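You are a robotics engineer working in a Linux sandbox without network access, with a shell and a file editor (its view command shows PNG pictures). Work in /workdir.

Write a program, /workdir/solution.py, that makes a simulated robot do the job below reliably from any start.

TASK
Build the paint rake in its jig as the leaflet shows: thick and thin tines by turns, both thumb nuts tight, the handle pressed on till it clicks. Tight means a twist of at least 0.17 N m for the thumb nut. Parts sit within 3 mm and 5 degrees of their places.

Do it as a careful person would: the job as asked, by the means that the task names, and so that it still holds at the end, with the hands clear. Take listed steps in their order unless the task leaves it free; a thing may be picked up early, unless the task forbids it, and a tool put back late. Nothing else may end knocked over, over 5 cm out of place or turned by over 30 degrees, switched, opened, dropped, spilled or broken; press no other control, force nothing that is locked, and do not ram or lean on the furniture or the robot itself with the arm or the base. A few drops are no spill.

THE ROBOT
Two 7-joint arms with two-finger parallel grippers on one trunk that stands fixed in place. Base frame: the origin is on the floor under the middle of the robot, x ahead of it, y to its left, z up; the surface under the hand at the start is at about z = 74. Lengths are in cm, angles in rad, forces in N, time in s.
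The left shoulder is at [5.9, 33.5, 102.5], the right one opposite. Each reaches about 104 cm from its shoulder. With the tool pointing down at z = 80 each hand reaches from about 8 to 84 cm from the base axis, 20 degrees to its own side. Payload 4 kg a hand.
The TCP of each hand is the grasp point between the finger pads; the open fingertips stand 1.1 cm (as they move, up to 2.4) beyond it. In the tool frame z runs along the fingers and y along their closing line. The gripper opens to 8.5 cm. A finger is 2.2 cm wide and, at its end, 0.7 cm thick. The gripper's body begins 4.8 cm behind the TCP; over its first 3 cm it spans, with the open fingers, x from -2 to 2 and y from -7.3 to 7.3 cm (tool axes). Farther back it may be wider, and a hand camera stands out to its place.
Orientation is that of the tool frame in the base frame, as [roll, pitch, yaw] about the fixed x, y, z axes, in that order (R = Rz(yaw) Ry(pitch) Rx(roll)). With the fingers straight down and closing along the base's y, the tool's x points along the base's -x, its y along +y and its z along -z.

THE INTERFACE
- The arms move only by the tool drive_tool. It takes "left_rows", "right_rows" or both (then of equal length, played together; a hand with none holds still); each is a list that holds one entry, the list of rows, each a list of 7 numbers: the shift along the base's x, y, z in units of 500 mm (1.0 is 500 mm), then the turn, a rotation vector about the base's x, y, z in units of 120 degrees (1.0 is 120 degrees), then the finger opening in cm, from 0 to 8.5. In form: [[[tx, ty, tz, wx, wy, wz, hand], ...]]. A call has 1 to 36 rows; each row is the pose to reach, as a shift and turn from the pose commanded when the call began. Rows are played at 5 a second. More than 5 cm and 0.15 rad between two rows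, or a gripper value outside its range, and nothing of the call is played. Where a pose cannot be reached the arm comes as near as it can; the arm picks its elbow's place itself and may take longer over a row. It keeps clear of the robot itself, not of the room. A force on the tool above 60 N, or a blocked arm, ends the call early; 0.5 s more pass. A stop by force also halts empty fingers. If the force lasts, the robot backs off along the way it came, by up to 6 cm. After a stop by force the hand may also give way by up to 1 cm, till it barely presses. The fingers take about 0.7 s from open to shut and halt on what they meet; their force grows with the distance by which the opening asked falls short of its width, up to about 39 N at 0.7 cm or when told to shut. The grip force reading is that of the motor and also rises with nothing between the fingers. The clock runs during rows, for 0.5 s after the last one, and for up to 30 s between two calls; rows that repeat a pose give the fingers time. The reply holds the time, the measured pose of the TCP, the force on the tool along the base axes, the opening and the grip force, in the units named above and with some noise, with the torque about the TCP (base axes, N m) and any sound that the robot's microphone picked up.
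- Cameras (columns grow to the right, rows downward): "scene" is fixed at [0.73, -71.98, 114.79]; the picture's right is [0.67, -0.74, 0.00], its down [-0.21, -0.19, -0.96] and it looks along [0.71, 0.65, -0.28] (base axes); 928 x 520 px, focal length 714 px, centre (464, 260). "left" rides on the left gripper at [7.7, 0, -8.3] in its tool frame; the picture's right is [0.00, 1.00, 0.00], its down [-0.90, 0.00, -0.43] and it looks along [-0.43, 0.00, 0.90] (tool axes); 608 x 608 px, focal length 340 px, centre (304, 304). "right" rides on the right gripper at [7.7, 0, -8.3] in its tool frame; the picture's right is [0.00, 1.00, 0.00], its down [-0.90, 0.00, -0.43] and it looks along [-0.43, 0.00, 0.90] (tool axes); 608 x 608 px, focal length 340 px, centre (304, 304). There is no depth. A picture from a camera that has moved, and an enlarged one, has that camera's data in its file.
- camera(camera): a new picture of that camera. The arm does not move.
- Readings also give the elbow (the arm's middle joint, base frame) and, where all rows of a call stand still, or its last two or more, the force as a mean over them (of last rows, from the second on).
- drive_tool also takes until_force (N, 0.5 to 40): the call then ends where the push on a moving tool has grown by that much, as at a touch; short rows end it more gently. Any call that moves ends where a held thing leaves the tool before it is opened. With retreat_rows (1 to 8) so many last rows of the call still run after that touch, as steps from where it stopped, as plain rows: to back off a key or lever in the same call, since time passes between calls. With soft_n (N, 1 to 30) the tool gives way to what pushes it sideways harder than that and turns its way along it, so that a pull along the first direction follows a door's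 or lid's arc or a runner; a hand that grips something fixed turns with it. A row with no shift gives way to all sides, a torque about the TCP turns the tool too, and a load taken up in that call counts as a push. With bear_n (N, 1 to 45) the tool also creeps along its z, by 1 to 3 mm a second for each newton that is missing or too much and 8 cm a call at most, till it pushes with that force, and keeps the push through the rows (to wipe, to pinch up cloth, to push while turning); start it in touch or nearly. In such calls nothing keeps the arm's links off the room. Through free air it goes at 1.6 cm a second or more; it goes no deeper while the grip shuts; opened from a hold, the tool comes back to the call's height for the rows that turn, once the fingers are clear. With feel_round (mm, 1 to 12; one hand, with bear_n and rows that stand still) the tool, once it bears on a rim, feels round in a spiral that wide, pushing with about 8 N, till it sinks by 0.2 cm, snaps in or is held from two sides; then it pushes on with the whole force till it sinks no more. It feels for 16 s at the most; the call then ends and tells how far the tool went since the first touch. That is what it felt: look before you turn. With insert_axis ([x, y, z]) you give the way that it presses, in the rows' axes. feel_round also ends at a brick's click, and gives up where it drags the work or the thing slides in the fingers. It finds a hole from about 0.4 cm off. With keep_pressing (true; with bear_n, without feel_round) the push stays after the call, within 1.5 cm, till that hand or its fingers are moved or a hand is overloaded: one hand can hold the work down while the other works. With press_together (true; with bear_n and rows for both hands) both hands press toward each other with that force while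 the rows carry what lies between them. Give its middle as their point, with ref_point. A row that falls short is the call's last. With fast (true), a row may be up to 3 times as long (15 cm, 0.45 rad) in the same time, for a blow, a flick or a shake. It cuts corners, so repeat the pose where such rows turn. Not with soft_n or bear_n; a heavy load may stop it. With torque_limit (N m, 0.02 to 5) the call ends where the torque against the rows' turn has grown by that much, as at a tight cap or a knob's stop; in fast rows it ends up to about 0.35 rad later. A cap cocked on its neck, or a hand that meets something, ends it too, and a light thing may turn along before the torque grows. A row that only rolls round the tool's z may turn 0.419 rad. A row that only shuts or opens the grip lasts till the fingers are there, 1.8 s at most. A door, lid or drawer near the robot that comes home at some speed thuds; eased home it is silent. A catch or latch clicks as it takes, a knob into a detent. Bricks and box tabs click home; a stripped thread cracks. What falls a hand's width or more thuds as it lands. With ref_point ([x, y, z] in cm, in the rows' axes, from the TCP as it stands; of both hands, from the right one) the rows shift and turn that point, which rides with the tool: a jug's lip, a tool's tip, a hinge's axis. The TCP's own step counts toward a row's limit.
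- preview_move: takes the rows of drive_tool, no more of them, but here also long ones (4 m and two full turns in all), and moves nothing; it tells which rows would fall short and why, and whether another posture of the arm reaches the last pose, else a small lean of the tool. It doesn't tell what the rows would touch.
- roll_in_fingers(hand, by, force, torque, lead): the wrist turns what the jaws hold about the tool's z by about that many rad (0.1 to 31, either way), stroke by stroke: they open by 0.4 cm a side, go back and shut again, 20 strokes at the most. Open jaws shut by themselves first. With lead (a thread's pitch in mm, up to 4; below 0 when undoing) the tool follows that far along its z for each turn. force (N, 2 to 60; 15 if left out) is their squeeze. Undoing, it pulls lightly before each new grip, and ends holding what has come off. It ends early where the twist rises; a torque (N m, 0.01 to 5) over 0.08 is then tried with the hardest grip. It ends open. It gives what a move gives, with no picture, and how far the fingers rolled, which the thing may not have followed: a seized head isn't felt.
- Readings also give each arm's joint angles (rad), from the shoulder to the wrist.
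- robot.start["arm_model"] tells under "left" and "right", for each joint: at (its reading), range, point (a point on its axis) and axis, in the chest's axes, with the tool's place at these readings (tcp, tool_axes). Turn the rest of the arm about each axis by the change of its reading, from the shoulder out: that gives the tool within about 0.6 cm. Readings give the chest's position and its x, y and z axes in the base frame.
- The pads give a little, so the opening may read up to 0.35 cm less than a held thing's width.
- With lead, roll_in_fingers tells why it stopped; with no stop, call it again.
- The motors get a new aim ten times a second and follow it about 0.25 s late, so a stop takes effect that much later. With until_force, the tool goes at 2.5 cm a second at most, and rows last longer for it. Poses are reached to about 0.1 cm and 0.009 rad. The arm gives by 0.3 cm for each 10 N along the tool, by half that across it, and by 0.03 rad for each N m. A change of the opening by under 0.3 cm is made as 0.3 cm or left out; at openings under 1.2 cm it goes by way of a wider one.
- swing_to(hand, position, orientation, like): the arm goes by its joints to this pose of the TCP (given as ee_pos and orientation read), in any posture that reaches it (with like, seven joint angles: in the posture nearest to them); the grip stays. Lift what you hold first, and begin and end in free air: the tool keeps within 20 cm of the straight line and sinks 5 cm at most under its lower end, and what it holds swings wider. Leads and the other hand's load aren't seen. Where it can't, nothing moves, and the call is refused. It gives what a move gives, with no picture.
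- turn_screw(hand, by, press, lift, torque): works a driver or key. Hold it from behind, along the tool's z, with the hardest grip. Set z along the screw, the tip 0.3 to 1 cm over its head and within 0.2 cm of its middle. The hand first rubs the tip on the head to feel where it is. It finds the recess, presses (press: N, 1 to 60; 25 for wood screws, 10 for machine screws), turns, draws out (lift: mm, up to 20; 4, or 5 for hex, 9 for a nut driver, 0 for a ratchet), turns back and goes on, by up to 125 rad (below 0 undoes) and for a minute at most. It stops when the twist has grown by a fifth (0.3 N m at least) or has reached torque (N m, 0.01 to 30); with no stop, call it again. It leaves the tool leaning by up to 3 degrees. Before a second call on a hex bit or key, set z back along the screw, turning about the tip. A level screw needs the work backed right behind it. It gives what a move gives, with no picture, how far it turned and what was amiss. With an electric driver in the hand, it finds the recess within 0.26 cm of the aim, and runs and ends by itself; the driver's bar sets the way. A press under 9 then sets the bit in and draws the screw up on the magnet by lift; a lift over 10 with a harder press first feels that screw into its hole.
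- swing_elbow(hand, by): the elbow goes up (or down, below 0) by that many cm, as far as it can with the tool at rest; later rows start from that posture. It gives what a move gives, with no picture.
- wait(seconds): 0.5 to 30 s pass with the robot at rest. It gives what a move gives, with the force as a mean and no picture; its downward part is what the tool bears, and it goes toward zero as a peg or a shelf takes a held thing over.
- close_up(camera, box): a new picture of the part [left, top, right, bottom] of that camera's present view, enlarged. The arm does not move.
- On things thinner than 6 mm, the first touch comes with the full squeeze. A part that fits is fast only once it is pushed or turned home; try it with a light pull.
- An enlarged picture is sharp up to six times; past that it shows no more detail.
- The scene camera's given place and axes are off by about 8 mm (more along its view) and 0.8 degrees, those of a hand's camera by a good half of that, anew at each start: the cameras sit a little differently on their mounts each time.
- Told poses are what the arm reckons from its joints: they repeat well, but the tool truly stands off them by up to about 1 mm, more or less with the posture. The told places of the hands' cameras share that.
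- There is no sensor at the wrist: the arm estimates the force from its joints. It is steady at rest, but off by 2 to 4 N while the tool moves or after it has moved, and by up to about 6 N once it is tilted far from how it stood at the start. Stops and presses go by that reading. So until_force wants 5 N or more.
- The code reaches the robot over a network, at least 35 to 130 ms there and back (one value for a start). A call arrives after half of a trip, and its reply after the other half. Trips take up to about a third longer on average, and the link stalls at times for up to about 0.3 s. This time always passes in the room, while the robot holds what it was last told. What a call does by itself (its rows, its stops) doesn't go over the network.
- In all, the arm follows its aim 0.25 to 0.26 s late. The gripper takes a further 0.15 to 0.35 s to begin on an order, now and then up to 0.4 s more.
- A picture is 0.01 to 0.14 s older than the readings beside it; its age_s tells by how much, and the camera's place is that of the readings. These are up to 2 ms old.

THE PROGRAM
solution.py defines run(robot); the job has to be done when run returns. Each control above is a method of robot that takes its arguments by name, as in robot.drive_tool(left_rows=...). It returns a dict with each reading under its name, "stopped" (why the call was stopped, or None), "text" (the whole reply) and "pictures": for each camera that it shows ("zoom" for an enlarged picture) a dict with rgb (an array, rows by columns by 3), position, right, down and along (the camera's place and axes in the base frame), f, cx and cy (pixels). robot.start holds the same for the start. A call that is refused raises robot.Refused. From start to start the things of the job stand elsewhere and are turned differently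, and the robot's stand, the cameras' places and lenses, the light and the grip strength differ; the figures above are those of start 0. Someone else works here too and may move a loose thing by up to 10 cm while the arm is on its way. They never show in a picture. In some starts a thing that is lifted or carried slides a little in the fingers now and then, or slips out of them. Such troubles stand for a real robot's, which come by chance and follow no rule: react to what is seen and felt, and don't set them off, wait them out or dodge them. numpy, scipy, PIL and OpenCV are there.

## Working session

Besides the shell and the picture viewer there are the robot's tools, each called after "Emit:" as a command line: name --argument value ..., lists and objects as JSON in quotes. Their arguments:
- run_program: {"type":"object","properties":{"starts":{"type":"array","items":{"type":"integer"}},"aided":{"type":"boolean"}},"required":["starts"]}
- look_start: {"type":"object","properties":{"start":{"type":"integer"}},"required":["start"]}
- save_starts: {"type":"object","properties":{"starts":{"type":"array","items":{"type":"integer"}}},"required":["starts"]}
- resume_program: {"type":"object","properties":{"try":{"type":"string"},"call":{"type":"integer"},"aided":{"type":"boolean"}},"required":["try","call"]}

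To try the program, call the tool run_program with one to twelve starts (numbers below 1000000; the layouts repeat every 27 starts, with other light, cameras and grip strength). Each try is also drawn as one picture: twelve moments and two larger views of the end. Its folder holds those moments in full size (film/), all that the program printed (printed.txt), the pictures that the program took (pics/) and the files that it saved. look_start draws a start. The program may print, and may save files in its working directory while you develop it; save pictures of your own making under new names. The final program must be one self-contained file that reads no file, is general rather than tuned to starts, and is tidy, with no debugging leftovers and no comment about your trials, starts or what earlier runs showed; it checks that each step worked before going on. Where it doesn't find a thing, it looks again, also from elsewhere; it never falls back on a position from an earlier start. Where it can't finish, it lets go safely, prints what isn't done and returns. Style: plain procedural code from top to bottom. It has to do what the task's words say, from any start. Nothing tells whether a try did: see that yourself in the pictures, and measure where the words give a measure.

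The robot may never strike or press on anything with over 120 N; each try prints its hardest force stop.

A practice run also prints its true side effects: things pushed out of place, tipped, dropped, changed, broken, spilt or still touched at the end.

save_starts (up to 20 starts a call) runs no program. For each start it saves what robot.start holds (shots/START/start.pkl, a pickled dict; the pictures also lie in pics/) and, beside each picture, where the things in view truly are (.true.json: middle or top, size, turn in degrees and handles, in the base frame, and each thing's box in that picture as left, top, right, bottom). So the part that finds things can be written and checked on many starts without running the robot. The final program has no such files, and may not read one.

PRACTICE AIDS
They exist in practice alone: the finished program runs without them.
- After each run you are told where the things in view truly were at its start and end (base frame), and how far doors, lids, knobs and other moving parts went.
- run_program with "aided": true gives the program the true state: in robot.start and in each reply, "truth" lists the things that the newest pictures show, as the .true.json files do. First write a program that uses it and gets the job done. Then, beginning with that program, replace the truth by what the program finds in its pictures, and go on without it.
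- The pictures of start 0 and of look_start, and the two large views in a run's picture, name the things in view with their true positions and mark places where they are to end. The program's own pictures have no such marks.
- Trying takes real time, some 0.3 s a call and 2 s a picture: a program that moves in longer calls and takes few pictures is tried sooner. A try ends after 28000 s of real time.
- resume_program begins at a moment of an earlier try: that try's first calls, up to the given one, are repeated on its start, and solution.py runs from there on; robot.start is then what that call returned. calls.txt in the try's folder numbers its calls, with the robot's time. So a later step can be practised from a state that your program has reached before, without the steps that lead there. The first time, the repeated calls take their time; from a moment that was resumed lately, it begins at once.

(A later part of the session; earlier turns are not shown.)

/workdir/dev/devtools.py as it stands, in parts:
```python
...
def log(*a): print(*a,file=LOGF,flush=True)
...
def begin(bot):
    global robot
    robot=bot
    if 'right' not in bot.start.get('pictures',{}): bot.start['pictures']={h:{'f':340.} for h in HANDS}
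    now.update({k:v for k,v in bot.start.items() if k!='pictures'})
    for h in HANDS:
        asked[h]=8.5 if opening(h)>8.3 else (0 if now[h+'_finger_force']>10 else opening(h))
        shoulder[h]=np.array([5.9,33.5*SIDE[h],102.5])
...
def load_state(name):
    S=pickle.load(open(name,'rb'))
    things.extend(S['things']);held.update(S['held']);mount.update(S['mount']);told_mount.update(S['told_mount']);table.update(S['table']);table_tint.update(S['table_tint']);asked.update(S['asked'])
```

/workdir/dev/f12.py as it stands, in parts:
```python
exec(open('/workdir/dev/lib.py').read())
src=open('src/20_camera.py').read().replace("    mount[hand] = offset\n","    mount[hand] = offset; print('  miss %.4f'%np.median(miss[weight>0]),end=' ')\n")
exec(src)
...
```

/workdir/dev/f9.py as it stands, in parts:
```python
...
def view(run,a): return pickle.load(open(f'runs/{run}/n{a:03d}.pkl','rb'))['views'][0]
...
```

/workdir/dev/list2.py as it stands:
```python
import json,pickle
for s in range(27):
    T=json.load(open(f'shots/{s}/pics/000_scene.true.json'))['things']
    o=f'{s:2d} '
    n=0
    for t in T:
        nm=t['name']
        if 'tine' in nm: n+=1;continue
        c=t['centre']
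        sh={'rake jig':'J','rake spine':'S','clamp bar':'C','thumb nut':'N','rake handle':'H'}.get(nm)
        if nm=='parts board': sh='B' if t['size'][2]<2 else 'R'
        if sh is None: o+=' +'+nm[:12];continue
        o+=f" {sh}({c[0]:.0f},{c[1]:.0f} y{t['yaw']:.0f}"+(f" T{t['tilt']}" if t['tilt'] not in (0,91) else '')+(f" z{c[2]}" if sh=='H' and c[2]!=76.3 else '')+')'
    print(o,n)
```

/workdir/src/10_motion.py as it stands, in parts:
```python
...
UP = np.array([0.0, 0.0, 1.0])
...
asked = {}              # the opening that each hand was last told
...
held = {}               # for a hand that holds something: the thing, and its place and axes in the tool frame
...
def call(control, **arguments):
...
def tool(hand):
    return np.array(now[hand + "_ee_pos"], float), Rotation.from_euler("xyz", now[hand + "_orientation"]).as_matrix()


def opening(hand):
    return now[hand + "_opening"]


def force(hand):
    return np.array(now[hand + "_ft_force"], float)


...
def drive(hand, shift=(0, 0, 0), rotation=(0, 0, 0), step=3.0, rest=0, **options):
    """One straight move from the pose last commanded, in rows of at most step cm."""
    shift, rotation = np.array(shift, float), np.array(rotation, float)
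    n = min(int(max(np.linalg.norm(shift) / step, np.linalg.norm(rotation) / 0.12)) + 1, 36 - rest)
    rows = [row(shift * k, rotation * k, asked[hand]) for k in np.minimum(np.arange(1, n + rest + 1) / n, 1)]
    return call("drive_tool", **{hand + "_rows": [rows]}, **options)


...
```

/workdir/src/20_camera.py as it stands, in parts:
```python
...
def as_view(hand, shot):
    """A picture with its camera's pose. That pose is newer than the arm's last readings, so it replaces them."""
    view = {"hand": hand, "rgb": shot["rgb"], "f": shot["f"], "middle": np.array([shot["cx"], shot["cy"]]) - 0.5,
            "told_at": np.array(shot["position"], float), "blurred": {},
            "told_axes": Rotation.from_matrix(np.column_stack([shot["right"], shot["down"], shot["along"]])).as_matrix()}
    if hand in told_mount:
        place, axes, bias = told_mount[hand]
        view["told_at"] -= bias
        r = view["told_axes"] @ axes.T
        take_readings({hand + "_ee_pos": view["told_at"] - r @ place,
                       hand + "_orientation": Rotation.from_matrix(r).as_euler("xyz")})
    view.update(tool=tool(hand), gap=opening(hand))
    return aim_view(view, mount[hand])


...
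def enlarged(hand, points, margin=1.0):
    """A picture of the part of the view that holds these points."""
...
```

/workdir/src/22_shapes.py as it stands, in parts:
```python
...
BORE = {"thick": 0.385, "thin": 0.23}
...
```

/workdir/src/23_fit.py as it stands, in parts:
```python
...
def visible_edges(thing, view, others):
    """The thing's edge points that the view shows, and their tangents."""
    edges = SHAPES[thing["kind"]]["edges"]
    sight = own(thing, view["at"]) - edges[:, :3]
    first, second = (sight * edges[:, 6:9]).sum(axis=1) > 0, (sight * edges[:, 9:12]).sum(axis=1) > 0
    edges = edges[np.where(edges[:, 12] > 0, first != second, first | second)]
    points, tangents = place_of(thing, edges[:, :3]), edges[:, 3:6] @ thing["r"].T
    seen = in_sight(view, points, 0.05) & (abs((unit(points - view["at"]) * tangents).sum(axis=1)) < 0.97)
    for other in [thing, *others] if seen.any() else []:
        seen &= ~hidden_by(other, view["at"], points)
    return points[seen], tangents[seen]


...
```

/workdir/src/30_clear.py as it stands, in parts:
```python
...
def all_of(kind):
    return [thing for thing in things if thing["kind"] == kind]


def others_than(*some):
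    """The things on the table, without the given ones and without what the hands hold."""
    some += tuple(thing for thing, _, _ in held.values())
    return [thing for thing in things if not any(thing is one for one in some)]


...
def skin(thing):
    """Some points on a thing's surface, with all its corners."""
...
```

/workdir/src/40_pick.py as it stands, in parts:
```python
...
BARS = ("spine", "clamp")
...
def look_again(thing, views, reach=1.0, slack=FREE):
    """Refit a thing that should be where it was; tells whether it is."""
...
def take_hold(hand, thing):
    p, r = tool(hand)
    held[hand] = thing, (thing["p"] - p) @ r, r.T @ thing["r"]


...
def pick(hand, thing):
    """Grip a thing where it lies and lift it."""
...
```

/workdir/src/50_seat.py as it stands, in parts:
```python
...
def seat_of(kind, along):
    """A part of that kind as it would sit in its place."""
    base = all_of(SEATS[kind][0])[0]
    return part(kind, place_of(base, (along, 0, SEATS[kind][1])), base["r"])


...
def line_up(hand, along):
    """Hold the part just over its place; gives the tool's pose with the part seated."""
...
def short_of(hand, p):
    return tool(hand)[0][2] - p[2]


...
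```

```bash
cd /workdir; cat src/30_clear.py src/40_pick.py src/50_seat.py; cat dev/devtools.py dev/r1.py dev/build.sh
```

```text
# ---------------------------------------------------------------- moving clear of things

CAMERA_AND_WRIST = np.array([((3.8, -2.5, -13.0), (11.0, 2.5, -7.3)), ((-5.5, -5.5, -31.0), (5.5, 5.5, -15.0))])
CORNERS = np.array(list(np.ndindex(2, 2, 2)))


def all_of(kind):
    return [thing for thing in things if thing["kind"] == kind]


def others_than(*some):
    """The things on the table, without the given ones and without what the hands hold."""
    some += tuple(thing for thing, _, _ in held.values())
    return [thing for thing in things if not any(thing is one for one in some)]


def hand_body(p, r, gap):
    """A gripper with its camera and wrist, as a thing of its own."""
    gap = round(gap, 1)
    if gap not in SHAPES:
        SHAPES[gap] = joined(*[block(*box) for box in np.vstack([gripper_boxes(gap), CAMERA_AND_WRIST])])
    return part(gap, p, r)


def skin(thing):
    """Some points on a thing's surface, with all its corners."""
    shape = SHAPES[thing["kind"]]
    if "skin" not in shape:
        corners = [low + CORNERS * (high - low) for low, high, is_round in shape["solids"] if not is_round]
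        shape["skin"] = np.vstack([shape["edges"][::len(shape["edges"]) // 250 + 1, :3]] + corners)
    return place_of(thing, shape["skin"])


def distance_to(thing, points):
    """The least distance from the points to the thing, below zero where one is inside."""
    points, least = own(thing, points), np.inf
    for low, high, is_round in SHAPES[thing["kind"]]["solids"]:
        out = abs(points - (low + high) / 2)
        if is_round:
            out[:, :2] = np.column_stack([np.hypot(out[:, 0], out[:, 1]), np.zeros(len(out))])
        out -= (high - low) / 2
        least = min(least, (np.linalg.norm(np.maximum(out, 0), axis=1) + np.minimum(out.max(axis=1), 0)).min())
    return least


def clearance(body, obstacles, enough=1.0):
    """How far a body keeps from the table and from the obstacles, up to enough."""
    points = skin(body)
    least = min(enough, points[:, 2].min() - table["z"])
    for thing in obstacles:
        theirs = skin(thing)
        if least > 0 and (points.min(axis=0) < theirs.max(axis=0) + enough).all() and (
                theirs.min(axis=0) < points.max(axis=0) + enough).all():
            least = min(least, distance_to(thing, points), distance_to(body, theirs))
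    return least


def bodies_at(hand, p, r, gap=None):
    """The gripper and what it holds, as they would be at a pose."""
    bodies = [hand_body(p, r, opening(hand) if gap is None else gap)]
    if hand in held:
        thing, grip_p, grip_r = held[hand]
        bodies.append(part(thing["kind"], p + r @ grip_p, r @ grip_r))
    return bodies


def room_at(hand, p, r, gap=None, enough=1.0):
    obstacles = others_than() + bodies_at(OTHER[hand], *tool(OTHER[hand]))
    return min(clearance(body, obstacles, enough) for body in bodies_at(hand, p, r, gap))


def travel(hand, p, r, gap=None):
    """Go to a pose by the lowest way that keeps clear of everything."""
    p0, r0 = tool(hand)
    wanted = min(1.5, room_at(hand, p0, r0, gap, 2) - 0.05, room_at(hand, p, r, gap, 2) - 0.05)
    ways = [[(p, r)]]
    for rise in (0, 2, 5, 9, 14):
        height = max(p0[2], p[2]) + rise
        for back in (0, 8, 16):
            ways.append([(at_height(q, height) - back * unit(flat(q - shoulder[hand])) * (q[0] > 55), s)
                         for q, s in ((p0, r0), (p, r))] + [(p, r)])
    for way in ways:
        poses = [pose for a, b in zip([(p0, r0)] + way, way) for pose in path_between(hand, *a, *b, 1.5)]
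        if all(stretch(hand, *pose) < ARM_REACH + 1 and room_at(hand, *pose, gap, 2) >= wanted for pose in poses):
            break
    else:
        raise Mishap("no free way for the %s hand" % hand)
    for q, s in way:
        if not go(hand, q, s, gap):
            raise Mishap("the %s hand was stopped on its way" % hand)


# ---------------------------------------------------------------- picking up and putting down

BARS = ("spine", "clamp")
# Where a kind may be gripped (points of its own frame, the best first), its width there,
# and how far the fingertips should reach past that point.
GRIPS = {
    "spine": ([(u, 0, 0.7) for u in (0, 2, -2, 4, -4, 6, -6)], 2.6, 0.5),
    "clamp": ([(u, 0, 0.5) for u in (0, 2, -2, 4, -4, 6, -6)], 2.6, 0.32),
    "nut": ([(0, 0, 0.6)], 2.45, 0.35),
    "thick": ([(0, 0, 0.5)], 1.2, 0.3),
    "thin": ([(0, 0, 0.5)], 1.2, 0.3),
    "handle": ([(0, 0, 1.1)], 2.8, 1.0),
}
HELD_FIRM = (0.08, 0.1, 0.05, 0.02, 0.03, 0.02)
HELD_LOOSE = (0.7, 0.2, 0.7, 0.1, 0.3, 0.1)


def middle_of(thing):
    return place_of(thing, (0, 0, 3.9) if thing["kind"] == "handle" else GRIPS[thing["kind"]][0][0])


def ready_to_mount(thing, r):
    """Whether a tool with these axes has the thing the right way up for the jig."""
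    return -r[:, 2] @ thing["r"][:, 2] > np.cos(0.07 if thing["kind"] == "nut" else 0.35)


def grip_choices(hand, thing):
    """Ways to grip a thing where it lies, as (cost, place, axes, width), the cheapest first."""
    kind, (points, width, past) = thing["kind"], GRIPS[thing["kind"]]
    axis = thing["r"][:, 0 if kind in BARS else 2]
    outward = bearing(thing["p"] - shoulder[hand])
    own_ways = [way for way in np.vstack([thing["r"].T, -thing["r"].T])[[1, 2, 4, 5] if kind in BARS else [2, 5]] if way[2] < -0.7]
    leans = [leaning(outward + side, lean) for lean in (0.15, 0.3, 0.45) for side in (0, 0.7, -0.7, 1.6, -1.6)]
    choices = []
    for z in own_ways + [-UP] + leans:
        end_on = abs(z @ axis) > 0.99
        for x in map(heading, np.arange(16) * np.pi / 8) if end_on else (axis, -axis):
            r = frame(x, z)
            across = abs(r[:, 1] @ thing["r"])
            on_edge = kind in BARS and across[2] > across[1]
            askew = np.arccos(min(across.max(), 1)) if kind in BARS else 0
            span = (2 * points[0][2] if on_edge else width) + 2.4 * np.sin(askew)
            cost = 3 * np.arccos(-z[2]) + 6 * askew + 3 * (not ready_to_mount(thing, r)) + 0.3 * x[1] * SIDE[hand]
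            for rank, point in enumerate(points):
                for short in (0, 0.2, 0.4):
                    p = place_of(thing, point) + z * (past + 0.4 * on_edge - short - fingertips(span))
                    off_middle = abs(abs(point[0]) - 4 * on_edge)
                    if reachable(hand, p, r) and reachable(hand, p - 6 * z, r):
                        choices.append((cost + 0.2 * off_middle + 4 * short + 0.15 * twist(hand, p, r) ** 2, p, r, span))
    return sorted(choices, key=lambda choice: choice[0])


def best_grip(hand, thing):
    """The cheapest grip with room for the fingers, as (cost, place, axes, width, opening), or None."""
    obstacles, best = others_than(thing), None
    for cost, p, r, width in grip_choices(hand, thing)[:400]:
        if best and cost > best[0]:
            break
        if clearance(hand_body(p, r, width), obstacles) < 0.1:
            continue
        for spare in (1.6, 0.9, 0.5):
            room = clearance(hand_body(p - 0.4 * r[:, 2], r, width + spare), obstacles, 0.5)
            worth = cost + 6 * (0.5 - room) + 0.5 / spare
            if room > 0.1 and (not best or worth < best[0]):
                best = worth, p, r, width, width + spare
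    return best


def look_again(thing, views, reach=1.0, slack=FREE):
    """Refit a thing that should be where it was; tells whether it is."""
    found = fit(thing, views, reach, slack, others=[other for other in things if other is not thing])
    note('look',thing,found) #D
    if found["score"] > GOOD_FIT:
        thing.update(found)
    return found["score"] > GOOD_FIT


def take_hold(hand, thing):
    p, r = tool(hand)
    held[hand] = thing, (thing["p"] - p) @ r, r.T @ thing["r"]


def check_hold(hand):
    """Measure how the held thing sits in the fingers; gives the picture.

    One picture tells distance poorly, so the last measure counts strongly unless the thing has slid."""
    thing = held[hand][0]
    view = enlarged(hand, skin(thing), 0.8)
    firm = fit(thing, [view], 0.3, HELD_FIRM, tool(hand)[1])
    slid = fit(thing, [view], 1.2, HELD_LOOSE, tool(hand)[1])
    note('hold',thing,firm,tool(hand)[1],[view]) #D
    moved = np.linalg.norm(firm["p"] - thing["p"]) > 0.15 or slid["score"] > firm["score"] + 0.04
    if moved: note('hold',thing,slid,tool(hand)[1],[view]) #D
    found = slid if moved and slid["score"] > firm["score"] - 0.04 else firm
    if found["score"] < GOOD_FIT:
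        raise Mishap("the %s is not seen in the fingers" % thing["kind"])
    thing.update(found)
    take_hold(hand, thing)
    return view


def pick(hand, thing):
    """Grip a thing where it lies and lift it."""
    views = []
    for back in (7.0, 3.0):
        grip = best_grip(hand, thing)
        if grip is None:
            raise Mishap("no room to grip the %s" % thing["kind"])
        _, p, r, width, gap = grip
        travel(hand, p - back * r[:, 2], r, gap)
        views.append(enlarged(hand, skin(thing), 1.5))
        if not look_again(thing, views, 0.8, (0.5, 0.5, 0.15, 0.05, 0.05, 0.1)):
            raise Mishap("the %s is not where it was" % thing["kind"])
    _, p, r, width, gap = best_grip(hand, thing) or grip
    travel(hand, p - 3 * r[:, 2], r, gap)
    settle(hand, p - 2 * r[:, 2], r, [(0, 0, 2)], 0.06, 3)
    stopped = drive(hand, 2 * r[:, 2], until_force=8)["stopped"]
    if stopped and (p - tool(hand)[0]) @ r[:, 2] > 0.35:
        drive(hand, -3 * r[:, 2])
        raise Mishap("the fingers met something beside the %s" % thing["kind"])
    settle(hand, p, r, [(0, 0, 2)], 0.06, 0 if stopped else 2)
    if abs(set_fingers(hand, 0) - width) > 0.7:
        set_fingers(hand, gap)
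        drive(hand, -3 * r[:, 2])
        raise Mishap("the fingers missed the %s" % thing["kind"])
    take_hold(hand, thing)
    drive(hand, 5.0 * UP if thing["kind"] in BORE else 3.0 * UP)
    check_hold(hand)


def let_go(hand, spare=1.2, back=3.0):
    held.pop(hand, None)
    set_fingers(hand, min(opening(hand) + spare, 8.5))
    drive(hand, -back * tool(hand)[1][:, 2])


# ---------------------------------------------------------------- setting a part into its place

# For each kind: what it goes onto, at which height of that, and how far over its seat it first meets it.
SEATS = {"spine": ("jig", POCKET_FLOOR, 0.8), "thick": ("spine", 1.4, 4.0), "thin": ("spine", 1.4, 4.0),
         "clamp": ("spine", 2.4, 2.1), "nut": ("spine", 3.4, 1.1), "handle": ("clamp", 1.0, 1.4)}
LEADS = {"spine": [(-11, 0, 0), (11, 0, 0)], "clamp": [(x, 0, 0) for x in STUDS], "nut": [(0, 0, 0)],
         "thick": [(0, 0, -4)], "thin": [(0, 0, -4)], "handle": [(0, 0, 0)]}
HOVER = 0.5


def seat_of(kind, along):
    """A part of that kind as it would sit in its place."""
    base = all_of(SEATS[kind][0])[0]
    return part(kind, place_of(base, (along, 0, SEATS[kind][1])), base["r"])


def tool_for(hand, seat, like):
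    """The pose, with axes like the given ones, that has the held thing in the seat."""
    _, grip_p, grip_r = held[hand]
    x = like @ grip_r[:, 0]
    if seat["kind"] in BARS:
        x = seat["r"][:, 0] * np.sign(x @ seat["r"][:, 0])
    r = frame(x, seat["r"][:, 2]) @ grip_r.T
    return seat["p"] - r @ grip_p, r


def seating_axes(hand, seat):
    """The tool's axes that suit the seat best."""
    across = bearing(seat["r"][:, 0])
    choices = []
    for yaw in across + np.arange(0, 2 * np.pi, np.pi / 4 if seat["kind"] in ("nut", "handle") else np.pi):
        p, r = tool_for(hand, seat, pointing(yaw))
        high = p + UP * (SEATS[seat["kind"]][2] + 2)
        room = clearance(hand_body(high, r, opening(hand) + 1), others_than())
        if reachable(hand, high, r) and room > 0.5:
            choices.append((abs(twist(hand, p, r)) + 0.01 * r[0, 0], len(choices), r))
    if not choices:
        raise Mishap("the place of the %s is out of reach" % seat["kind"])
    return min(choices)[2]


def line_up(hand, along):
    """Hold the part just over its place; gives the tool's pose with the part seated."""
    kind = held[hand][0]["kind"]
    base, lift = all_of(SEATS[kind][0])[0], SEATS[kind][2] + HOVER
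    seat = seat_of(kind, along)
    p, r = tool_for(hand, seat, seating_axes(hand, seat))
    shown = place_of(seat, LEADS[kind]) + UP * SEATS[kind][2]
    offsets = [(-4, 3, -8), (1, -3, -2)] if kind in BARS else [(-7, 0, -3), (0, 5, -2), (0, -5, -2)]
    views = []
    for q in [p + UP * lift + r @ offset for offset in offsets]:
        if len(views) < 1 + (kind in BARS) and reachable(hand, q, r) and room_at(hand, q, r) > 0.8:
            travel(hand, q, r)
            views.append(enlarged(hand, shown, 3))
            see_base(base, views)
    for _ in range(3):
        p, r = tool_for(hand, seat_of(kind, along), r)
        travel(hand, p + UP * lift, r)
        settle(hand, p + UP * lift, r, held[hand][1] + LEADS[kind] @ held[hand][2].T, 0.1, 2)
        before = own(seat_of(kind, along), place_of(held[hand][0], LEADS[kind]))
        view = check_hold(hand)
        if kind not in BARS:
            see_base(base, views + [view])
        if abs(own(seat_of(kind, along), place_of(held[hand][0], LEADS[kind])) - before).max() < 0.2:
            break
    p, r = tool_for(hand, seat_of(kind, along), r)
    miss = settle(hand, p + UP * lift, r, held[hand][1] + LEADS[kind] @ held[hand][2].T, 0.03)
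    log('settled',round(miss,3)) #D
    return p, r


def see_base(base, views):
    if not look_again(base, views, 0.6, (0.4, 0.4, 0.1, 0.01, 0.01, 0.03)):
        raise Mishap("the %s is not where it was" % base["kind"])


def short_of(hand, p):
    return tool(hand)[0][2] - p[2]


def set_in(hand, along):
    """Lower the held part into its place and let it go."""
    kind = held[hand][0]["kind"]
    for attempt in range(4):
        p, r = line_up(hand, along)
        drive(hand, -UP * (short_of(hand, p) + 0.1), step=0.2, until_force=8)
        log('short',short_of(hand,p),(tool(hand)[0]-p)@r,force(hand)) #D
        if short_of(hand, p) < 0.25:
            return let_go(hand, 1.0, 4.0)
        drive(hand, UP * (SEATS[kind][2] + HOVER + 0.3 - short_of(hand, p)))
    raise Mishap("the %s does not go into its place" % kind)


def sits_right(hand, thing, along, within=0.15):
    """Look whether a part sits in its place."""
    seat = seat_of(thing["kind"], along)
    thing.update(p=seat["p"], r=seat["r"])
    p, r = tool(hand)
    views = [enlarged(hand, skin(thing), 1.0)]
    for offset in ((-6, 0, -1), (0, 5, -1), (0, -5, -1)):
        if len(views) < 2 and reachable(hand, p + r @ offset, r) and room_at(hand, p + r @ offset, r) > 0.8:
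            travel(hand, p + r @ offset, r)
            views.append(enlarged(hand, skin(thing), 1.0))
    if not look_again(thing, views, 0.8, (0.3, 0.3, 0.5, 0.03, 0.03, 0.03)):
        return False
    return abs(thing["p"] - seat["p"]).max() < within + 0.1 and thing["r"][:, 2] @ seat["r"][:, 2] > np.cos(0.06)


import pickle,time
np.set_printoptions(precision=2,suppress=True,linewidth=200)
NOTES=[];LOGF=open('log.txt','w')
def log(*a): print(*a,file=LOGF,flush=True)
def trace(control,arguments,reply):
    extra=[l for l in reply['text'].split('\n') if not l.startswith(('left_','right_','chest','t:')) and 'joints allow' not in l]
    h='left' if 'left_rows' in arguments or arguments.get('hand')=='left' else 'right'
    opts={k:v for k,v in arguments.items() if not k.endswith('rows')}
    if extra or opts or reply['stopped']: log('  call',control,opts,'t',now['t'],h,tool(h)[0],'F',force(h),'op',opening(h),(reply['stopped'] or '')[:60],extra)
def note(tag,old,new,axes=np.eye(3),views=None):
    log('t%.0f'%now['t'],tag,old['kind'],'p',new['p'],'d',(new['p']-old['p'])@axes,'rot',np.degrees(turn_between(old['r'],new['r'])@axes),'s%.2f n%d'%(new['score'],new.get('count',0)),'#%d'%len(NOTES))
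    if views is None:
        import sys
        views=sys._getframe(1).f_locals['views']
    NOTES.append(1)
    pickle.dump(dict(tag=tag,old=dict(old),new=dict(new),views=[{k:({} if k=='blurred' else v) for k,v in w.items() if k!='tint'} for w in views],things=[dict(t) for t in others_than(old)]),open('n%03d.pkl'%(len(NOTES)-1),'wb'))
def begin(bot):
    global robot
    robot=bot
    if 'right' not in bot.start.get('pictures',{}): bot.start['pictures']={h:{'f':340.} for h in HANDS}
    now.update({k:v for k,v in bot.start.items() if k!='pictures'})
    for h in HANDS:
        asked[h]=8.5 if opening(h)>8.3 else (0 if now[h+'_finger_force']>10 else opening(h))
        shoulder[h]=np.array([5.9,33.5*SIDE[h],102.5])
def save_state(name):
    pickle.dump(dict(things=things,held=held,mount=mount,told_mount=told_mount,table=table,table_tint=table_tint,asked=asked),open(name,'wb'))
def load_state(name):
    S=pickle.load(open(name,'rb'))
    things.extend(S['things']);held.update(S['held']);mount.update(S['mount']);told_mount.update(S['told_mount']);table.update(S['table']);table_tint.update(S['table_tint']);asked.update(S['asked'])
def run(bot):
    begin(bot)
    survey()
    todo=[(all_of('spine')[0],'right',0)]+[(t,'left',x) for k in HOLES for t,x in zip(all_of(k),HOLES[k])]+[(all_of('clamp')[0],'right',0)]
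    last='right'
    for t,hand,x in todo:
        if hand!=last: park(last)
        last=hand
        try:
            log('=====',t['kind'],x)
            pick(hand,t)
            set_in(hand,x)
            log('sits',sits_right(hand,t,x))
        except Mishap as e:
            log('MISHAP',e); break
    park(last)
    save_state('state.pkl')
#!/bin/bash
# build.sh [run.py]: dev build ; build.sh final: strips #D lines
cd /workdir
if [ "$1" = final ]; then cat src/*.py | grep -v '#D$' > solution.py; else cat src/*.py dev/devtools.py $1 > solution.py; fi
python3 -m py_compile solution.py
```

```bash
cd /workdir; ls runs/012_start1 | head -20; ls runs/012_start1/film; tail -30 runs/012_start1/log.txt; cat dev/lib.py dev/notes.py dev/mont.py; python3 dev/list2.py | head -40
```

```text
calls.txt
film
film.png
log.txt
n000.pkl
n001.pkl
n002.pkl
n003.pkl
n004.pkl
n005.pkl
n006.pkl
n007.pkl
n008.pkl
n009.pkl
n010.pkl
n011.pkl
n012.pkl
n013.pkl
n014.pkl
n015.pkl
00_0s.png
01_21s.png
02_46s.png
03_65s.png
04_90s.png
05_110s.png
06_139s.png
07_170s.png
08_202s.png
09_242s.png
10_304s.png
11_354s.png
  call drive_tool {'until_force': 8} t 287.7 left [55.83 -0.83 83.79] F [ 0.3 -0.6 -0.7] op 1.22  []
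short -0.05479675460038891 [0.05 0.05 0.05] [ 0.3 -0.6 -0.7]
t291 look thin p [55.83 -0.83 81.14] d [ 0.08 -0.03 -0.12] rot [0.23 0.04 0.  ] s0.76 n93 #48
sits True
===== thin 4.8
t294 look thin p [57.45 30.8  79.05] d [-0.05  0.09 -0.01] rot [ 1.12  0.58 -0.12] s0.70 n62 #49
t294 look thin p [57.42 30.79 79.02] d [-0.03 -0.02 -0.04] rot [-0.99  1.07 -0.03] s0.69 n124 #50
  call drive_tool {'until_force': 8} t 298.3 left [57.45 30.76 81.59] F [ 1.1 -0.5 -0.2] op 2.82  []
t301 hold thin p [57.42 30.84 84.02] d [ 0.01  0.01 -0.01] rot [0.91 1.14 0.  ] s0.80 n77 #51
t304 look spine p [55.78 -0.83 79.87] d [ 0.04 -0.01  0.02] rot [ 0.02 -0.04  0.22] s0.78 n29 #52
t305 hold thin p [60.39  0.58 85.76] d [0.01 0.   0.  ] rot [0.02 0.03 0.  ] s0.82 n77 #53
t305 look spine p [55.83 -0.82 79.89] d [0.05 0.01 0.02] rot [ 0.01 -0.04  0.15] s0.79 n31 #54
settled 0.025
  call drive_tool {'until_force': 8} t 310.5 left [60.42  0.65 83.74] F [ 0.1 -1.1 -0.2] op 1.22  []
short -0.10565575027040097 [-0.01 -0.02  0.11] [ 0.1 -1.1 -0.2]
t314 look thin p [60.44  0.62 81.12] d [ 0.02  0.01 -0.15] rot [ 0.53 -0.02  0.  ] s0.78 n93 #55
sits True
===== clamp 0
t322 look clamp p [ 61.07 -26.7   74.86] d [ 0.03  0.05 -0.01] rot [-0.02  0.03 -0.02] s0.86 n154 #56
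t324 look clamp p [ 61.06 -26.72  74.86] d [-0.01 -0.01 -0.  ] rot [-0.03  0.31  0.03] s0.87 n298 #57
  call drive_tool {'until_force': 8} t 327.1 right [ 61.14 -26.69  77.35] F [ 1.1 -0.2  2.2] op 4.22  []
t331 hold clamp p [ 61.08 -26.78  77.87] d [-0.03  0.04 -0.  ] rot [-0.09  0.    0.1 ] s0.85 n106 #58
t333 look spine p [55.69 -0.77 79.89] d [-0.14  0.04  0.  ] rot [-0.03 -0.03  0.12] s0.80 n37 #59
t335 look spine p [55.76 -0.74 79.82] d [ 0.06  0.03 -0.07] rot [ 0.07 -0.2  -0.01] s0.67 n177 #60
t336 hold clamp p [55.73 -0.7  84.85] d [-0.    0.01  0.  ] rot [-0.19 -0.08 -0.02] s0.83 n106 #61
settled 0.111
  call drive_tool {'until_force': 8} t 346.6 right [55.79 -0.73 84.69] F [-0.9 -1.6  1.3] op 2.59  []
short -0.03066567006581522 [-0.01 -0.01  0.03] [-0.9 -1.6  1.3]
t350 look clamp p [55.73 -0.72 82.14] d [-0.03  0.01 -0.07] rot [ 0.04  0.19 -0.  ] s0.84 n240 #62
sits True
import glob,pickle,json,sys,time
sys.path.insert(0,'/workdir/dev')
for f in sorted(glob.glob('/workdir/src/*.py')): exec(compile(open(f).read(),f,'exec'))
from PIL import Image
from mont import mont
np.set_printoptions(precision=2,suppress=True,linewidth=200)
for h in HANDS: shoulder[h]=np.array([5.9,33.5*SIDE[h],102.5])
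KIND={'rake jig':'jig','rake spine':'spine','clamp bar':'clamp','thumb nut':'nut','rake handle':'handle','thick tine':'thick','thin tine':'thin'}
def truth(s):
    out=[]
    for t in json.load(open(f'/workdir/shots/{s%27}/pics/000_scene.true.json'))['things']:
        if t['name'] in KIND: out.append(dict(kind=KIND[t['name']],c=np.array(t['centre']),yaw=np.radians(t['yaw']),tilt=t['tilt']))
    return out
CEN={'jig':3.3,'spine':2.25,'clamp':1.2,'nut':.6,'handle':3.9,'thick':-1.5,'thin':-1.5}
def draw(view,things,pad=25,size=450,gain=1.5,others=()):
    P=np.vstack([visible_edges(t,view,[o for o in list(things)+list(others) if o is not t])[0] for t in things])
    if len(P)<4: return None
    uv=project(view,P); c=(uv.min(0)+uv.max(0))/2; h=np.ptp(uv,axis=0).max()/2+pad; s=size/2/h
    M=np.array([[s,0,size/2-s*c[0]],[0,s,size/2-s*c[1]]])
    im=np.clip(cv2.warpAffine(view['rgb'],M,(size,size),flags=cv2.INTER_CUBIC).astype(float)*gain,0,255).astype(np.uint8)
    for q in (uv-c)*s+size/2: cv2.circle(im,(int(q[0]*16),int(q[1]*16)),14,(0,255,0),-1,cv2.LINE_AA,4)
    return Image.fromarray(im)
SURV={0:'008_start0',**{s:f'009_start{s}' for s in (2,5,6,16,17,19,22,23)}}
def survey_views(s):
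    S=pickle.load(open(f'/workdir/runs/{SURV[s]}/survey.pkl','rb')); return S['right']+S['left']
CAL0={'right':np.array([-0.1544,0.354,0.3127,-0.0017,-0.0088,-0.0044]),'left':np.array([-0.045,0.09,0.356,-0.0008,-0.006,0.0005])}
def log_views(run):
    out=[]
    for l in pickle.load(open(f'/workdir/runs/{run}/log.pkl','rb')):
        h=l['hand']
        if h=='scene': out.append(None);continue
        now[h+'_ee_pos']=l['pose'][0];now[h+'_orientation']=Rotation.from_matrix(l['pose'][1]).as_euler('xyz');now[h+'_opening']=l.get('gap',8.5)
        mount[h]=CAL0[h];out.append(as_view(h,l['pic']))
    return out
exec(open('/workdir/dev/lib.py').read())
run=glob.glob('/workdir/runs/'+sys.argv[1]+'*')[0];ims=[]
for a in sys.argv[2:]:
    N=pickle.load(open(f'{run}/n{int(a):03d}.pkl','rb'))
    for v in N['views'][-2:]:
        im=draw(v,[N['new']],40,480,1.4,[] if N['tag']=='hold' else N['things']) or Image.fromarray(v['rgb']); ims.append(im)
mont(ims,'/workdir/dev/m.png',min(4,len(ims)),480)
import sys,glob
from PIL import Image, ImageDraw
def mont(files,out,cols=4,w=450):
    ims=[Image.open(f).convert('RGB') if isinstance(f,str) else f for f in files]
    hs=max(int(i.height*w/i.width) for i in ims)
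    rows=(len(ims)+cols-1)//cols
    M=Image.new('RGB',(cols*w,rows*hs))
    for k,i in enumerate(ims):
        i=i.resize((w,int(i.height*w/i.width)),Image.LANCZOS)
        if isinstance(files[k],str): ImageDraw.Draw(i).text((3,3),files[k].split('/')[-1],fill=(255,255,0))
        M.paste(i,((k%cols)*w,(k//cols)*hs))
    M.save(out)
if __name__=='__main__':
    mont(sys.argv[3:],'/workdir/dev/m.png',int(sys.argv[1]),int(sys.argv[2]))
 0  J(60,6 y173) S(53,-32 y-93) C(59,-32 y-93) N(70,-20 y-20) N(72,-26 y-156 T37) H(65,-42 y52) R(60,28 y-90) B(61,-32 y-93) +paint-staine 7
 1  J(56,-1 y17) S(55,-23 y102) C(61,-27 y-86) N(66,-14 y169) N(72,-25 y132) H(72,-36 y-33) R(60,33 y-90) B(63,-27 y-86) 7
 2  J(60,4 y-56) S(82,-37 y-88 T109) C(64,-37 y86) N(76,-13 y70) N(77,-20 y-64 T40) H(70,-37 y-132) R(66,33 y-90) B(66,-26 y-90) 5
 3  J(64,14 y143) S(59,-22 y-89) C(66,-21 y-95) N(72,-9 y9) N(71,-17 y-99) H(81,-30 y147 z75.4) B(67,-21 y-95) R(66,38 y-90) 7
 4  J(64,-6 y146) S(58,-39 y80) C(65,-31 y-90) N(72,-22 y-90) N(76,-27 y-174) H(71,-38 y37) B(66,-31 y-90) R(66,28 y-90) 7
 5  J(58,6 y-3) S(48,-34 y83 T109) C(61,-30 y-94) N(70,-18 y15) N(68,-27 y-58) H(72,-38 y-2 T78 z76.1) R(60,28 y-90) B(63,-30 y-94) +paint-staine 7
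 6  J(66,2 y-2) S(60,-33 y-79 T13) C(72,-44 y-87) N(75,-26 y156) N(82,-34 y-38 T41) H(82,-42 y48 T100 z75.9) R(70,23 y-90) B(71,-37 y-88) 7
 7  J(56,3 y57) S(50,-24 y105 T10) C(60,-26 y-90) N(69,-16 y-27) N(67,-26 y-80) H(72,-31 y28 T78 z76.2) R(60,33 y-90) B(62,-26 y-90) +paint-staine 7
 8  J(59,0 y59) S(62,-34 y-84) C(68,-33 y-84) N(77,-25 y105) N(75,-30 y-84) H(75,-36 y-98) R(66,28 y-90) B(69,-33 y-84) +paint-staine 7
 9  J(54,-1 y25) S(51,-34 y104) C(59,-26 y-94) N(72,-21 y109 T42) N(65,-24 y-171) H(64,-46 y87 z75.4) B(61,-26 y-94) R(60,33 y-90) 7
10  J(63,12 y-141) S(59,-20 y84) C(66,-22 y-87) N(76,-13 y31) N(72,-20 y-128) H(73,-33 y-52 T89 z76.2) B(68,-22 y-87) R(66,38 y-90) +paint-staine 7
11  J(54,10 y-9) S(56,-36 y99) C(62,-25 y-87) N(68,-12 y139) N(66,-18 y108) H(68,-29 y-81) R(60,33 y-90) B(63,-25 y-87) +paint-staine 7
12  J(61,6 y176) S(61,-34 y-84) C(68,-30 y-78) N(73,-19 y-64 T33) N(77,-26 y144) H(76,-41 y-93) R(66,28 y-90) B(68,-33 y-84) 7
13  J(60,10 y-95) S(60,-19 y-92) C(66,-19 y-92) N(77,-8 y-138) N(74,-18 y-92) H(78,-38 y93 z75.4) B(68,-19 y-92) R(66,38 y-90) 7
14  J(56,6 y-73) S(54,-26 y-90) C(60,-26 y-90) N(71,-18 y36) N(64,-23 y-46) H(65,-35 y176) B(62,-26 y-90) R(60,33 y-90) 7
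15  J(65,5 y-147) S(59,-21 y-90) C(65,-21 y-90) N(77,-8 y132 T40) N(70,-14 y1) H(77,-31 y-29 T79 z76.1) R(66,38 y-90) B(66,-21 y-90) 7
16  J(63,-8 y159) S(64,-35 y-81) C(70,-34 y-81) N(82,-17 y-179) N(77,-28 y-66) H(77,-38 y-33) R(70,28 y-90) B(71,-33 y-81) 7
17  J(59,1 y-19) S(54,-26 y-89) C(60,-26 y-89) N(64,-18 y39) N(67,-24 y-89) H(72,-50 y-67 z75.4) B(61,-26 y-89) R(60,33 y-90) 7
18  J(60,0 y-57) S(54,-31 y-90) C(60,-31 y-90) N(66,-18 y-127) N(70,-28 y167) H(65,-35 y-46 z76.2) R(60,28 y-90) B(62,-31 y-90) 7
19  J(66,13 y-3) S(61,-16 y-91) C(67,-16 y-91) N(76,-8 y-178) N(72,-17 y-129) H(72,-24 y85 z76.2) R(66,38 y-90) B(69,-16 y-91) +paint-staine 7
20  J(64,-8 y14) S(58,-42 y-61) C(65,-38 y-79) N(75,-30 y58) N(76,-35 y94) H(76,-42 y135) R(66,23 y-90) B(66,-38 y-79) +paint-staine 7
21  J(60,3 y-167) S(58,-18 y-80) C(65,-21 y-91) N(75,-11 y86) N(78,-21 y-60 T38) H(71,-27 y-144) B(67,-21 y-91) R(66,38 y-90) 7
22  J(62,7 y162) S(58,-33 y-90) C(64,-33 y-90) N(74,-19 y-70 T37) N(72,-31 y-90) H(77,-34 y52 T100 z75.9) R(66,28 y-90) 7
23  J(62,-4 y169) S(52,-38 y-87 T90) C(66,-27 y93) N(72,-18 y0 T41) N(74,-29 y33) H(72,-34 y33) R(66,28 y-90) B(66,-31 y-90) +leaflet 7
24  J(53,1 y28) S(54,-30 y-99) C(59,-31 y-99) N(71,-19 y96 T41) N(70,-29 y145) H(70,-37 y8 T78 z76.2) R(60,28 y-90) +paint-staine B(61,-31 y-99) 7
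25  J(65,-3 y147) S(61,-33 y-84) C(67,-34 y87) N(75,-20 y-174) N(74,-30 y-84) H(74,-34 y144) B(68,-32 y-84) R(66,28 y-90) 7
26  J(60,9 y179) S(59,-29 y-90) C(65,-29 y-90) N(74,-17 y-45) N(77,-26 y114 T37) H(73,-36 y-173) B(66,-29 y-90) R(66,28 y-90) 7
```

View /workdir/start0/pics/000_scene.png

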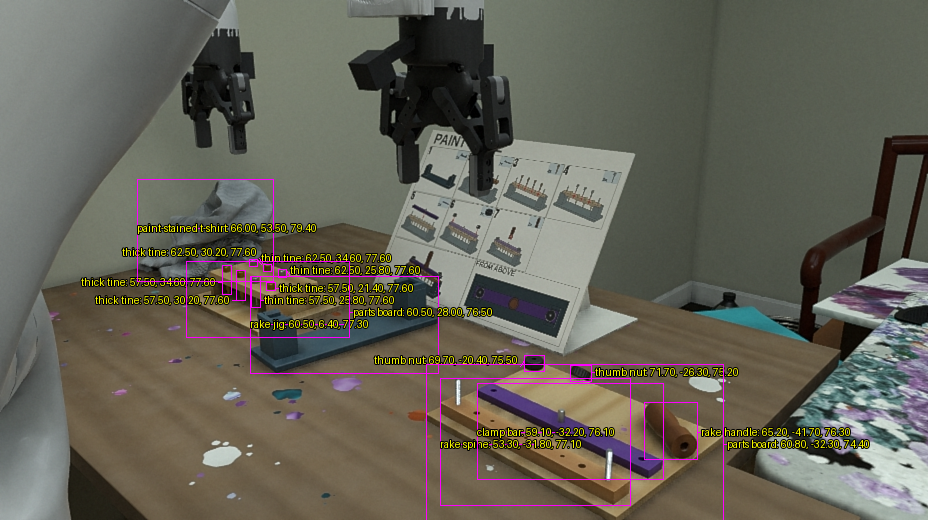

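```bash
cd /workdir; cat > dev/r2.py <<'EOF'
def run(bot):
    begin(bot); load_state('/workdir/runs/012_start1/state.pkl')
    hand='right'; nut=all_of('nut')[0]
    pick(hand,nut)
    p,r=line_up(hand,-10.2)
    rep=drive(hand,-UP*(short_of(hand,p)-0.5),step=0.2,until_force=6)
    log('short',short_of(hand,p),force(hand),rep['text'])
    enlarged(hand,skin(nut),2)
    held.pop(hand)
    for k in range(3):
        rep=call('roll_in_fingers',hand=hand,by=6.28,force=15,torque=0.22,lead=1.0)
        log(rep['text']); log('short',short_of(hand,p),(tool(hand)[0]-p))
        asked[hand]=opening(hand)
        v=enlarged(hand,skin(nut),2)
        look_again(nut,[v],0.8,(0.1,0.1,0.7,0.03,0.03,0.03))
        log('nut over seat',nut['p'][2]-seat_of('nut',-10.2)['p'][2])
EOF
dev/build.sh dev/r2.py
```

```text
(no output)
```

Emit:
resume_program --try "012_start1" --call 315

```text
start 1: the program crashed; ended at 372 s after 18 calls; force stops 0; side effects: rk nut1 is still touched; picture: runs/013_start1/film.png
truly, at the start (base frame, cm): rake jig middle [55.8, -0.8, 77.3], turned 17.0 degrees; rake spine middle [55.3, -23.1, 77.1], turned 102.0 degrees; thick tine middle [57.5, 26.4, 77.6], turned -90.0 degrees; thin tine middle [62.5, 39.6, 77.6], turned -90.0 degrees; thick tine middle [57.5, 39.6, 77.6], turned -90.0 degrees; thin tine middle [62.5, 30.8, 77.6], turned -90.0 degrees; thick tine middle [62.5, 35.2, 77.6], turned -90.0 degrees; thin tine middle [57.5, 30.8, 77.6], turned -90.0 degrees; thick tine middle [57.5, 35.2, 77.6], turned -90.0 degrees; clamp bar middle [61.1, -26.8, 76.1], turned -86.0 degrees; thumb nut middle [66.4, -14.0, 75.5], turned 169.0 degrees; thumb nut middle [71.7, -24.6, 75.5], turned 132.0 degrees; rake handle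 middle [72.0, -35.8, 76.3], turned -33.0 degrees; parts board middle [60.5, 33.0, 76.5], turned -90.0 degrees; parts board middle [62.8, -26.6, 74.4], turned -86.0 degrees
truly, at the end (base frame, cm): rake jig middle [55.8, -0.8, 77.3], turned 17.0 degrees; rake spine middle [55.8, -0.8, 82.0], turned 17.0 degrees; thick tine middle [49.0, -2.9, 79.7], turned -28.0 degrees; thin tine middle [55.9, -0.8, 79.7], turned -28.0 degrees; thick tine middle [53.6, -1.5, 79.7], turned -33.0 degrees; thin tine middle [51.3, -2.2, 79.7], turned -28.0 degrees; thick tine middle [62.7, 1.4, 79.7], turned -28.0 degrees; thin tine middle [60.5, 0.7, 79.7], turned -28.0 degrees; thick tine middle [58.2, 0.0, 79.7], turned -28.0 degrees; clamp bar middle [55.8, -0.7, 83.4], turned -163.0 degrees; thumb nut middle [46.0, -3.9, 85.3], turned 141.0 degrees; thumb nut middle [71.7, -24.6, 75.5], turned 132.0 degrees; rake handle middle [72.2, -35.5, 76.2], turned 51.0 degrees; parts board middle [62.8, -26.6, 74.4], turned -86.0 degrees; parts board middle [60.5, 33.0, 76.5], turned -90.0 degrees; paint-stained t-shirt middle [66.0, 58.5, 79.4], its own corners (two of the hem, then the upper outer ends) [[68.1, 67.9, 74.2], [67.7, 64.2, 74.1], [58.2, 68.4, 76.1], [64.4, 68.0, 74.2]], the middle of its top edge [66.1, 53.6, 83.9], 12% lying open
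Traceback (most recent call last):
  File "solution.py", line 1197, in run
    p,r=line_up(hand,-10.2)
        ~~~~~~~^^^^^^^^^^^^
  File "solution.py", line 1118, in line_up
    see_base(base, views + [view])
    ~~~~~~~~^^^^^^^^^^^^^^^^^^^^^^
  File "solution.py", line 1129, in see_base
    raise Mishap("the %s is not where it was" % base["kind"])
<run_path>.Mishap: the spine is not where it was
```

```bash
cd /workdir; cat runs/013_start1/log.txt; python3 dev/notes.py 013 2 3 4 5
```

```text
t357 look nut p [ 66.36 -13.87  75.  ] d [0.07 0.08 0.11] rot [-0.22  0.53 -0.05] s0.86 n104 #0
t359 look nut p [ 66.37 -13.87  75.01] d [ 0.02 -0.    0.02] rot [-0.17  0.06  0.03] s0.88 n208 #1
  call drive_tool {'until_force': 8} t 363.4 right [ 66.35 -13.89  77.57] F [ 0.9 -0.8  1. ] op 4.06  []
t367 hold nut p [ 66.35 -13.86  77.97] d [ 0.02 -0.02  0.03] rot [0.1  0.17 0.  ] s0.86 n95 #2
t370 look spine p [55.74 -0.76 79.82] d [-0.01 -0.02  0.  ] rot [-0.01  0.01  0.05] s0.80 n34 #3
t372 hold nut p [45.99 -3.81 84.84] d [-0.01  0.    0.01] rot [0.05 0.03 0.  ] s0.85 n92 #4
t372 look spine p [55.74 -0.76 79.82] d [0. 0. 0.] rot [0. 0. 0.] s0.00 n34 #5
```

View /workdir/dev/m.png

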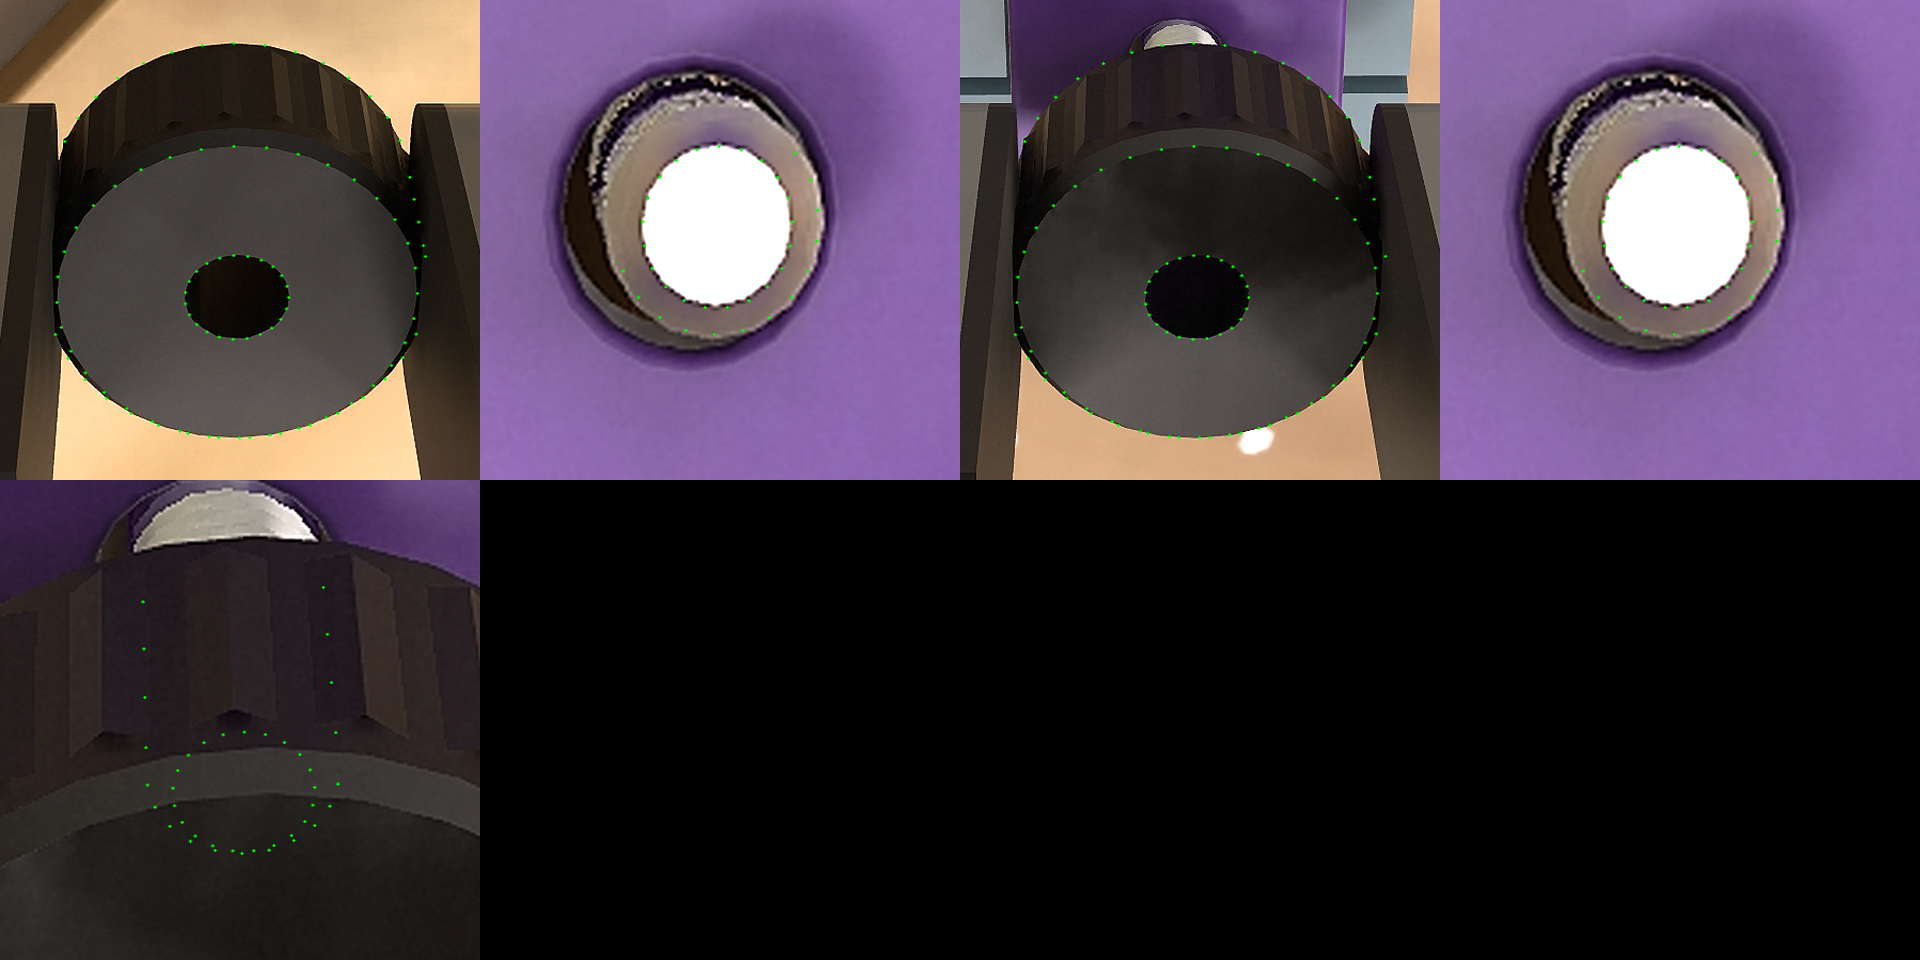

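```bash
cd /workdir; python3 - <<'EOF'
import re
def sub(f,a,b):
    s=open(f).read(); assert a in s,(f,a); open(f,'w').write(s.replace(a,b))
sub('src/20_camera.py','view.update(tool=tool(hand), gap=opening(hand))','view.update(tool=tool(hand), gap=opening(hand), carried=[dict(thing) for thing, _, _ in held.values()])')
sub('src/23_fit.py','for other in [thing, *others] if seen.any() else []:','for other in [thing, *others, *view["carried"]] if seen.any() else []:')
sub('src/40_pick.py','others=[other for other in things if other is not thing])','others=others_than(thing))')
sub('src/40_pick.py','''    view = enlarged(hand, skin(thing), 0.8)
''','''    view = dict(enlarged(hand, skin(thing), 0.8), carried=[])
''')
sub('src/40_pick.py','''    take_hold(hand, thing)
    return view''','''    take_hold(hand, thing)
    return dict(view, carried=[dict(thing)])''')
sub('dev/lib.py',"return S['right']+S['left']","return [dict(v,carried=[]) for v in S['right']+S['left']]")
sub('src/50_seat.py','len(views) < 1 + (kind in BARS) and','len(views) < 2 - (kind in BORE) and')
sub('src/50_seat.py','''        if kind not in BARS:
            see_base''','''        if kind in BORE:
            see_base''')
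EOF
dev/build.sh dev/r2.py
```

```text
(no output)
```

Emit:
resume_program --try "012_start1" --call 315

```text
start 1: the program ran to its end; ended at 461 s after 27 calls; force stops 0; side effects: none; picture: runs/014_start1/film.png
truly, at the start (base frame, cm): rake jig middle [55.8, -0.8, 77.3], turned 17.0 degrees; rake spine middle [55.3, -23.1, 77.1], turned 102.0 degrees; thick tine middle [57.5, 26.4, 77.6], turned -90.0 degrees; thin tine middle [62.5, 39.6, 77.6], turned -90.0 degrees; thick tine middle [57.5, 39.6, 77.6], turned -90.0 degrees; thin tine middle [62.5, 30.8, 77.6], turned -90.0 degrees; thick tine middle [62.5, 35.2, 77.6], turned -90.0 degrees; thin tine middle [57.5, 30.8, 77.6], turned -90.0 degrees; thick tine middle [57.5, 35.2, 77.6], turned -90.0 degrees; clamp bar middle [61.1, -26.8, 76.1], turned -86.0 degrees; thumb nut middle [66.4, -14.0, 75.5], turned 169.0 degrees; thumb nut middle [71.7, -24.6, 75.5], turned 132.0 degrees; rake handle middle [72.0, -35.8, 76.3], turned -33.0 degrees; parts board middle [60.5, 33.0, 76.5], turned -90.0 degrees; parts board middle [62.8, -26.6, 74.4], turned -86.0 degrees
truly, at the end (base frame, cm): rake jig middle [55.8, -0.8, 77.3], turned 17.0 degrees; rake spine middle [55.7, -0.8, 82.0], turned 17.0 degrees; thick tine middle [48.9, -3.0, 79.7], turned -28.0 degrees; thin tine middle [55.8, -0.9, 79.7], turned -28.0 degrees; thick tine middle [53.5, -1.6, 79.7], turned -33.0 degrees; thin tine middle [51.1, -2.2, 79.7], turned -30.0 degrees; thick tine middle [62.6, 1.3, 79.7], turned -28.0 degrees; thin tine middle [60.4, 0.5, 79.7], turned -26.0 degrees; thick tine middle [58.1, -0.1, 79.7], turned -28.0 degrees; clamp bar middle [55.6, -0.8, 83.4], turned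 -163.0 degrees; thumb nut middle [46.0, -3.8, 84.1], turned 142.0 degrees; thumb nut middle [71.7, -24.6, 75.5], turned 132.0 degrees; rake handle middle [72.2, -35.5, 76.2], turned 51.0 degrees; parts board middle [62.8, -26.6, 74.4], turned -86.0 degrees; parts board middle [60.5, 33.0, 76.5], turned -90.0 degrees; paint-stained t-shirt middle [66.0, 58.5, 79.4], its own corners (two of the hem, then the upper outer ends) [[68.1, 67.9, 74.2], [67.7, 64.2, 74.1], [58.2, 68.4, 76.1], [64.4, 68.0, 74.2]], the middle of its top edge [66.1, 53.6, 83.9], 12% lying open
```

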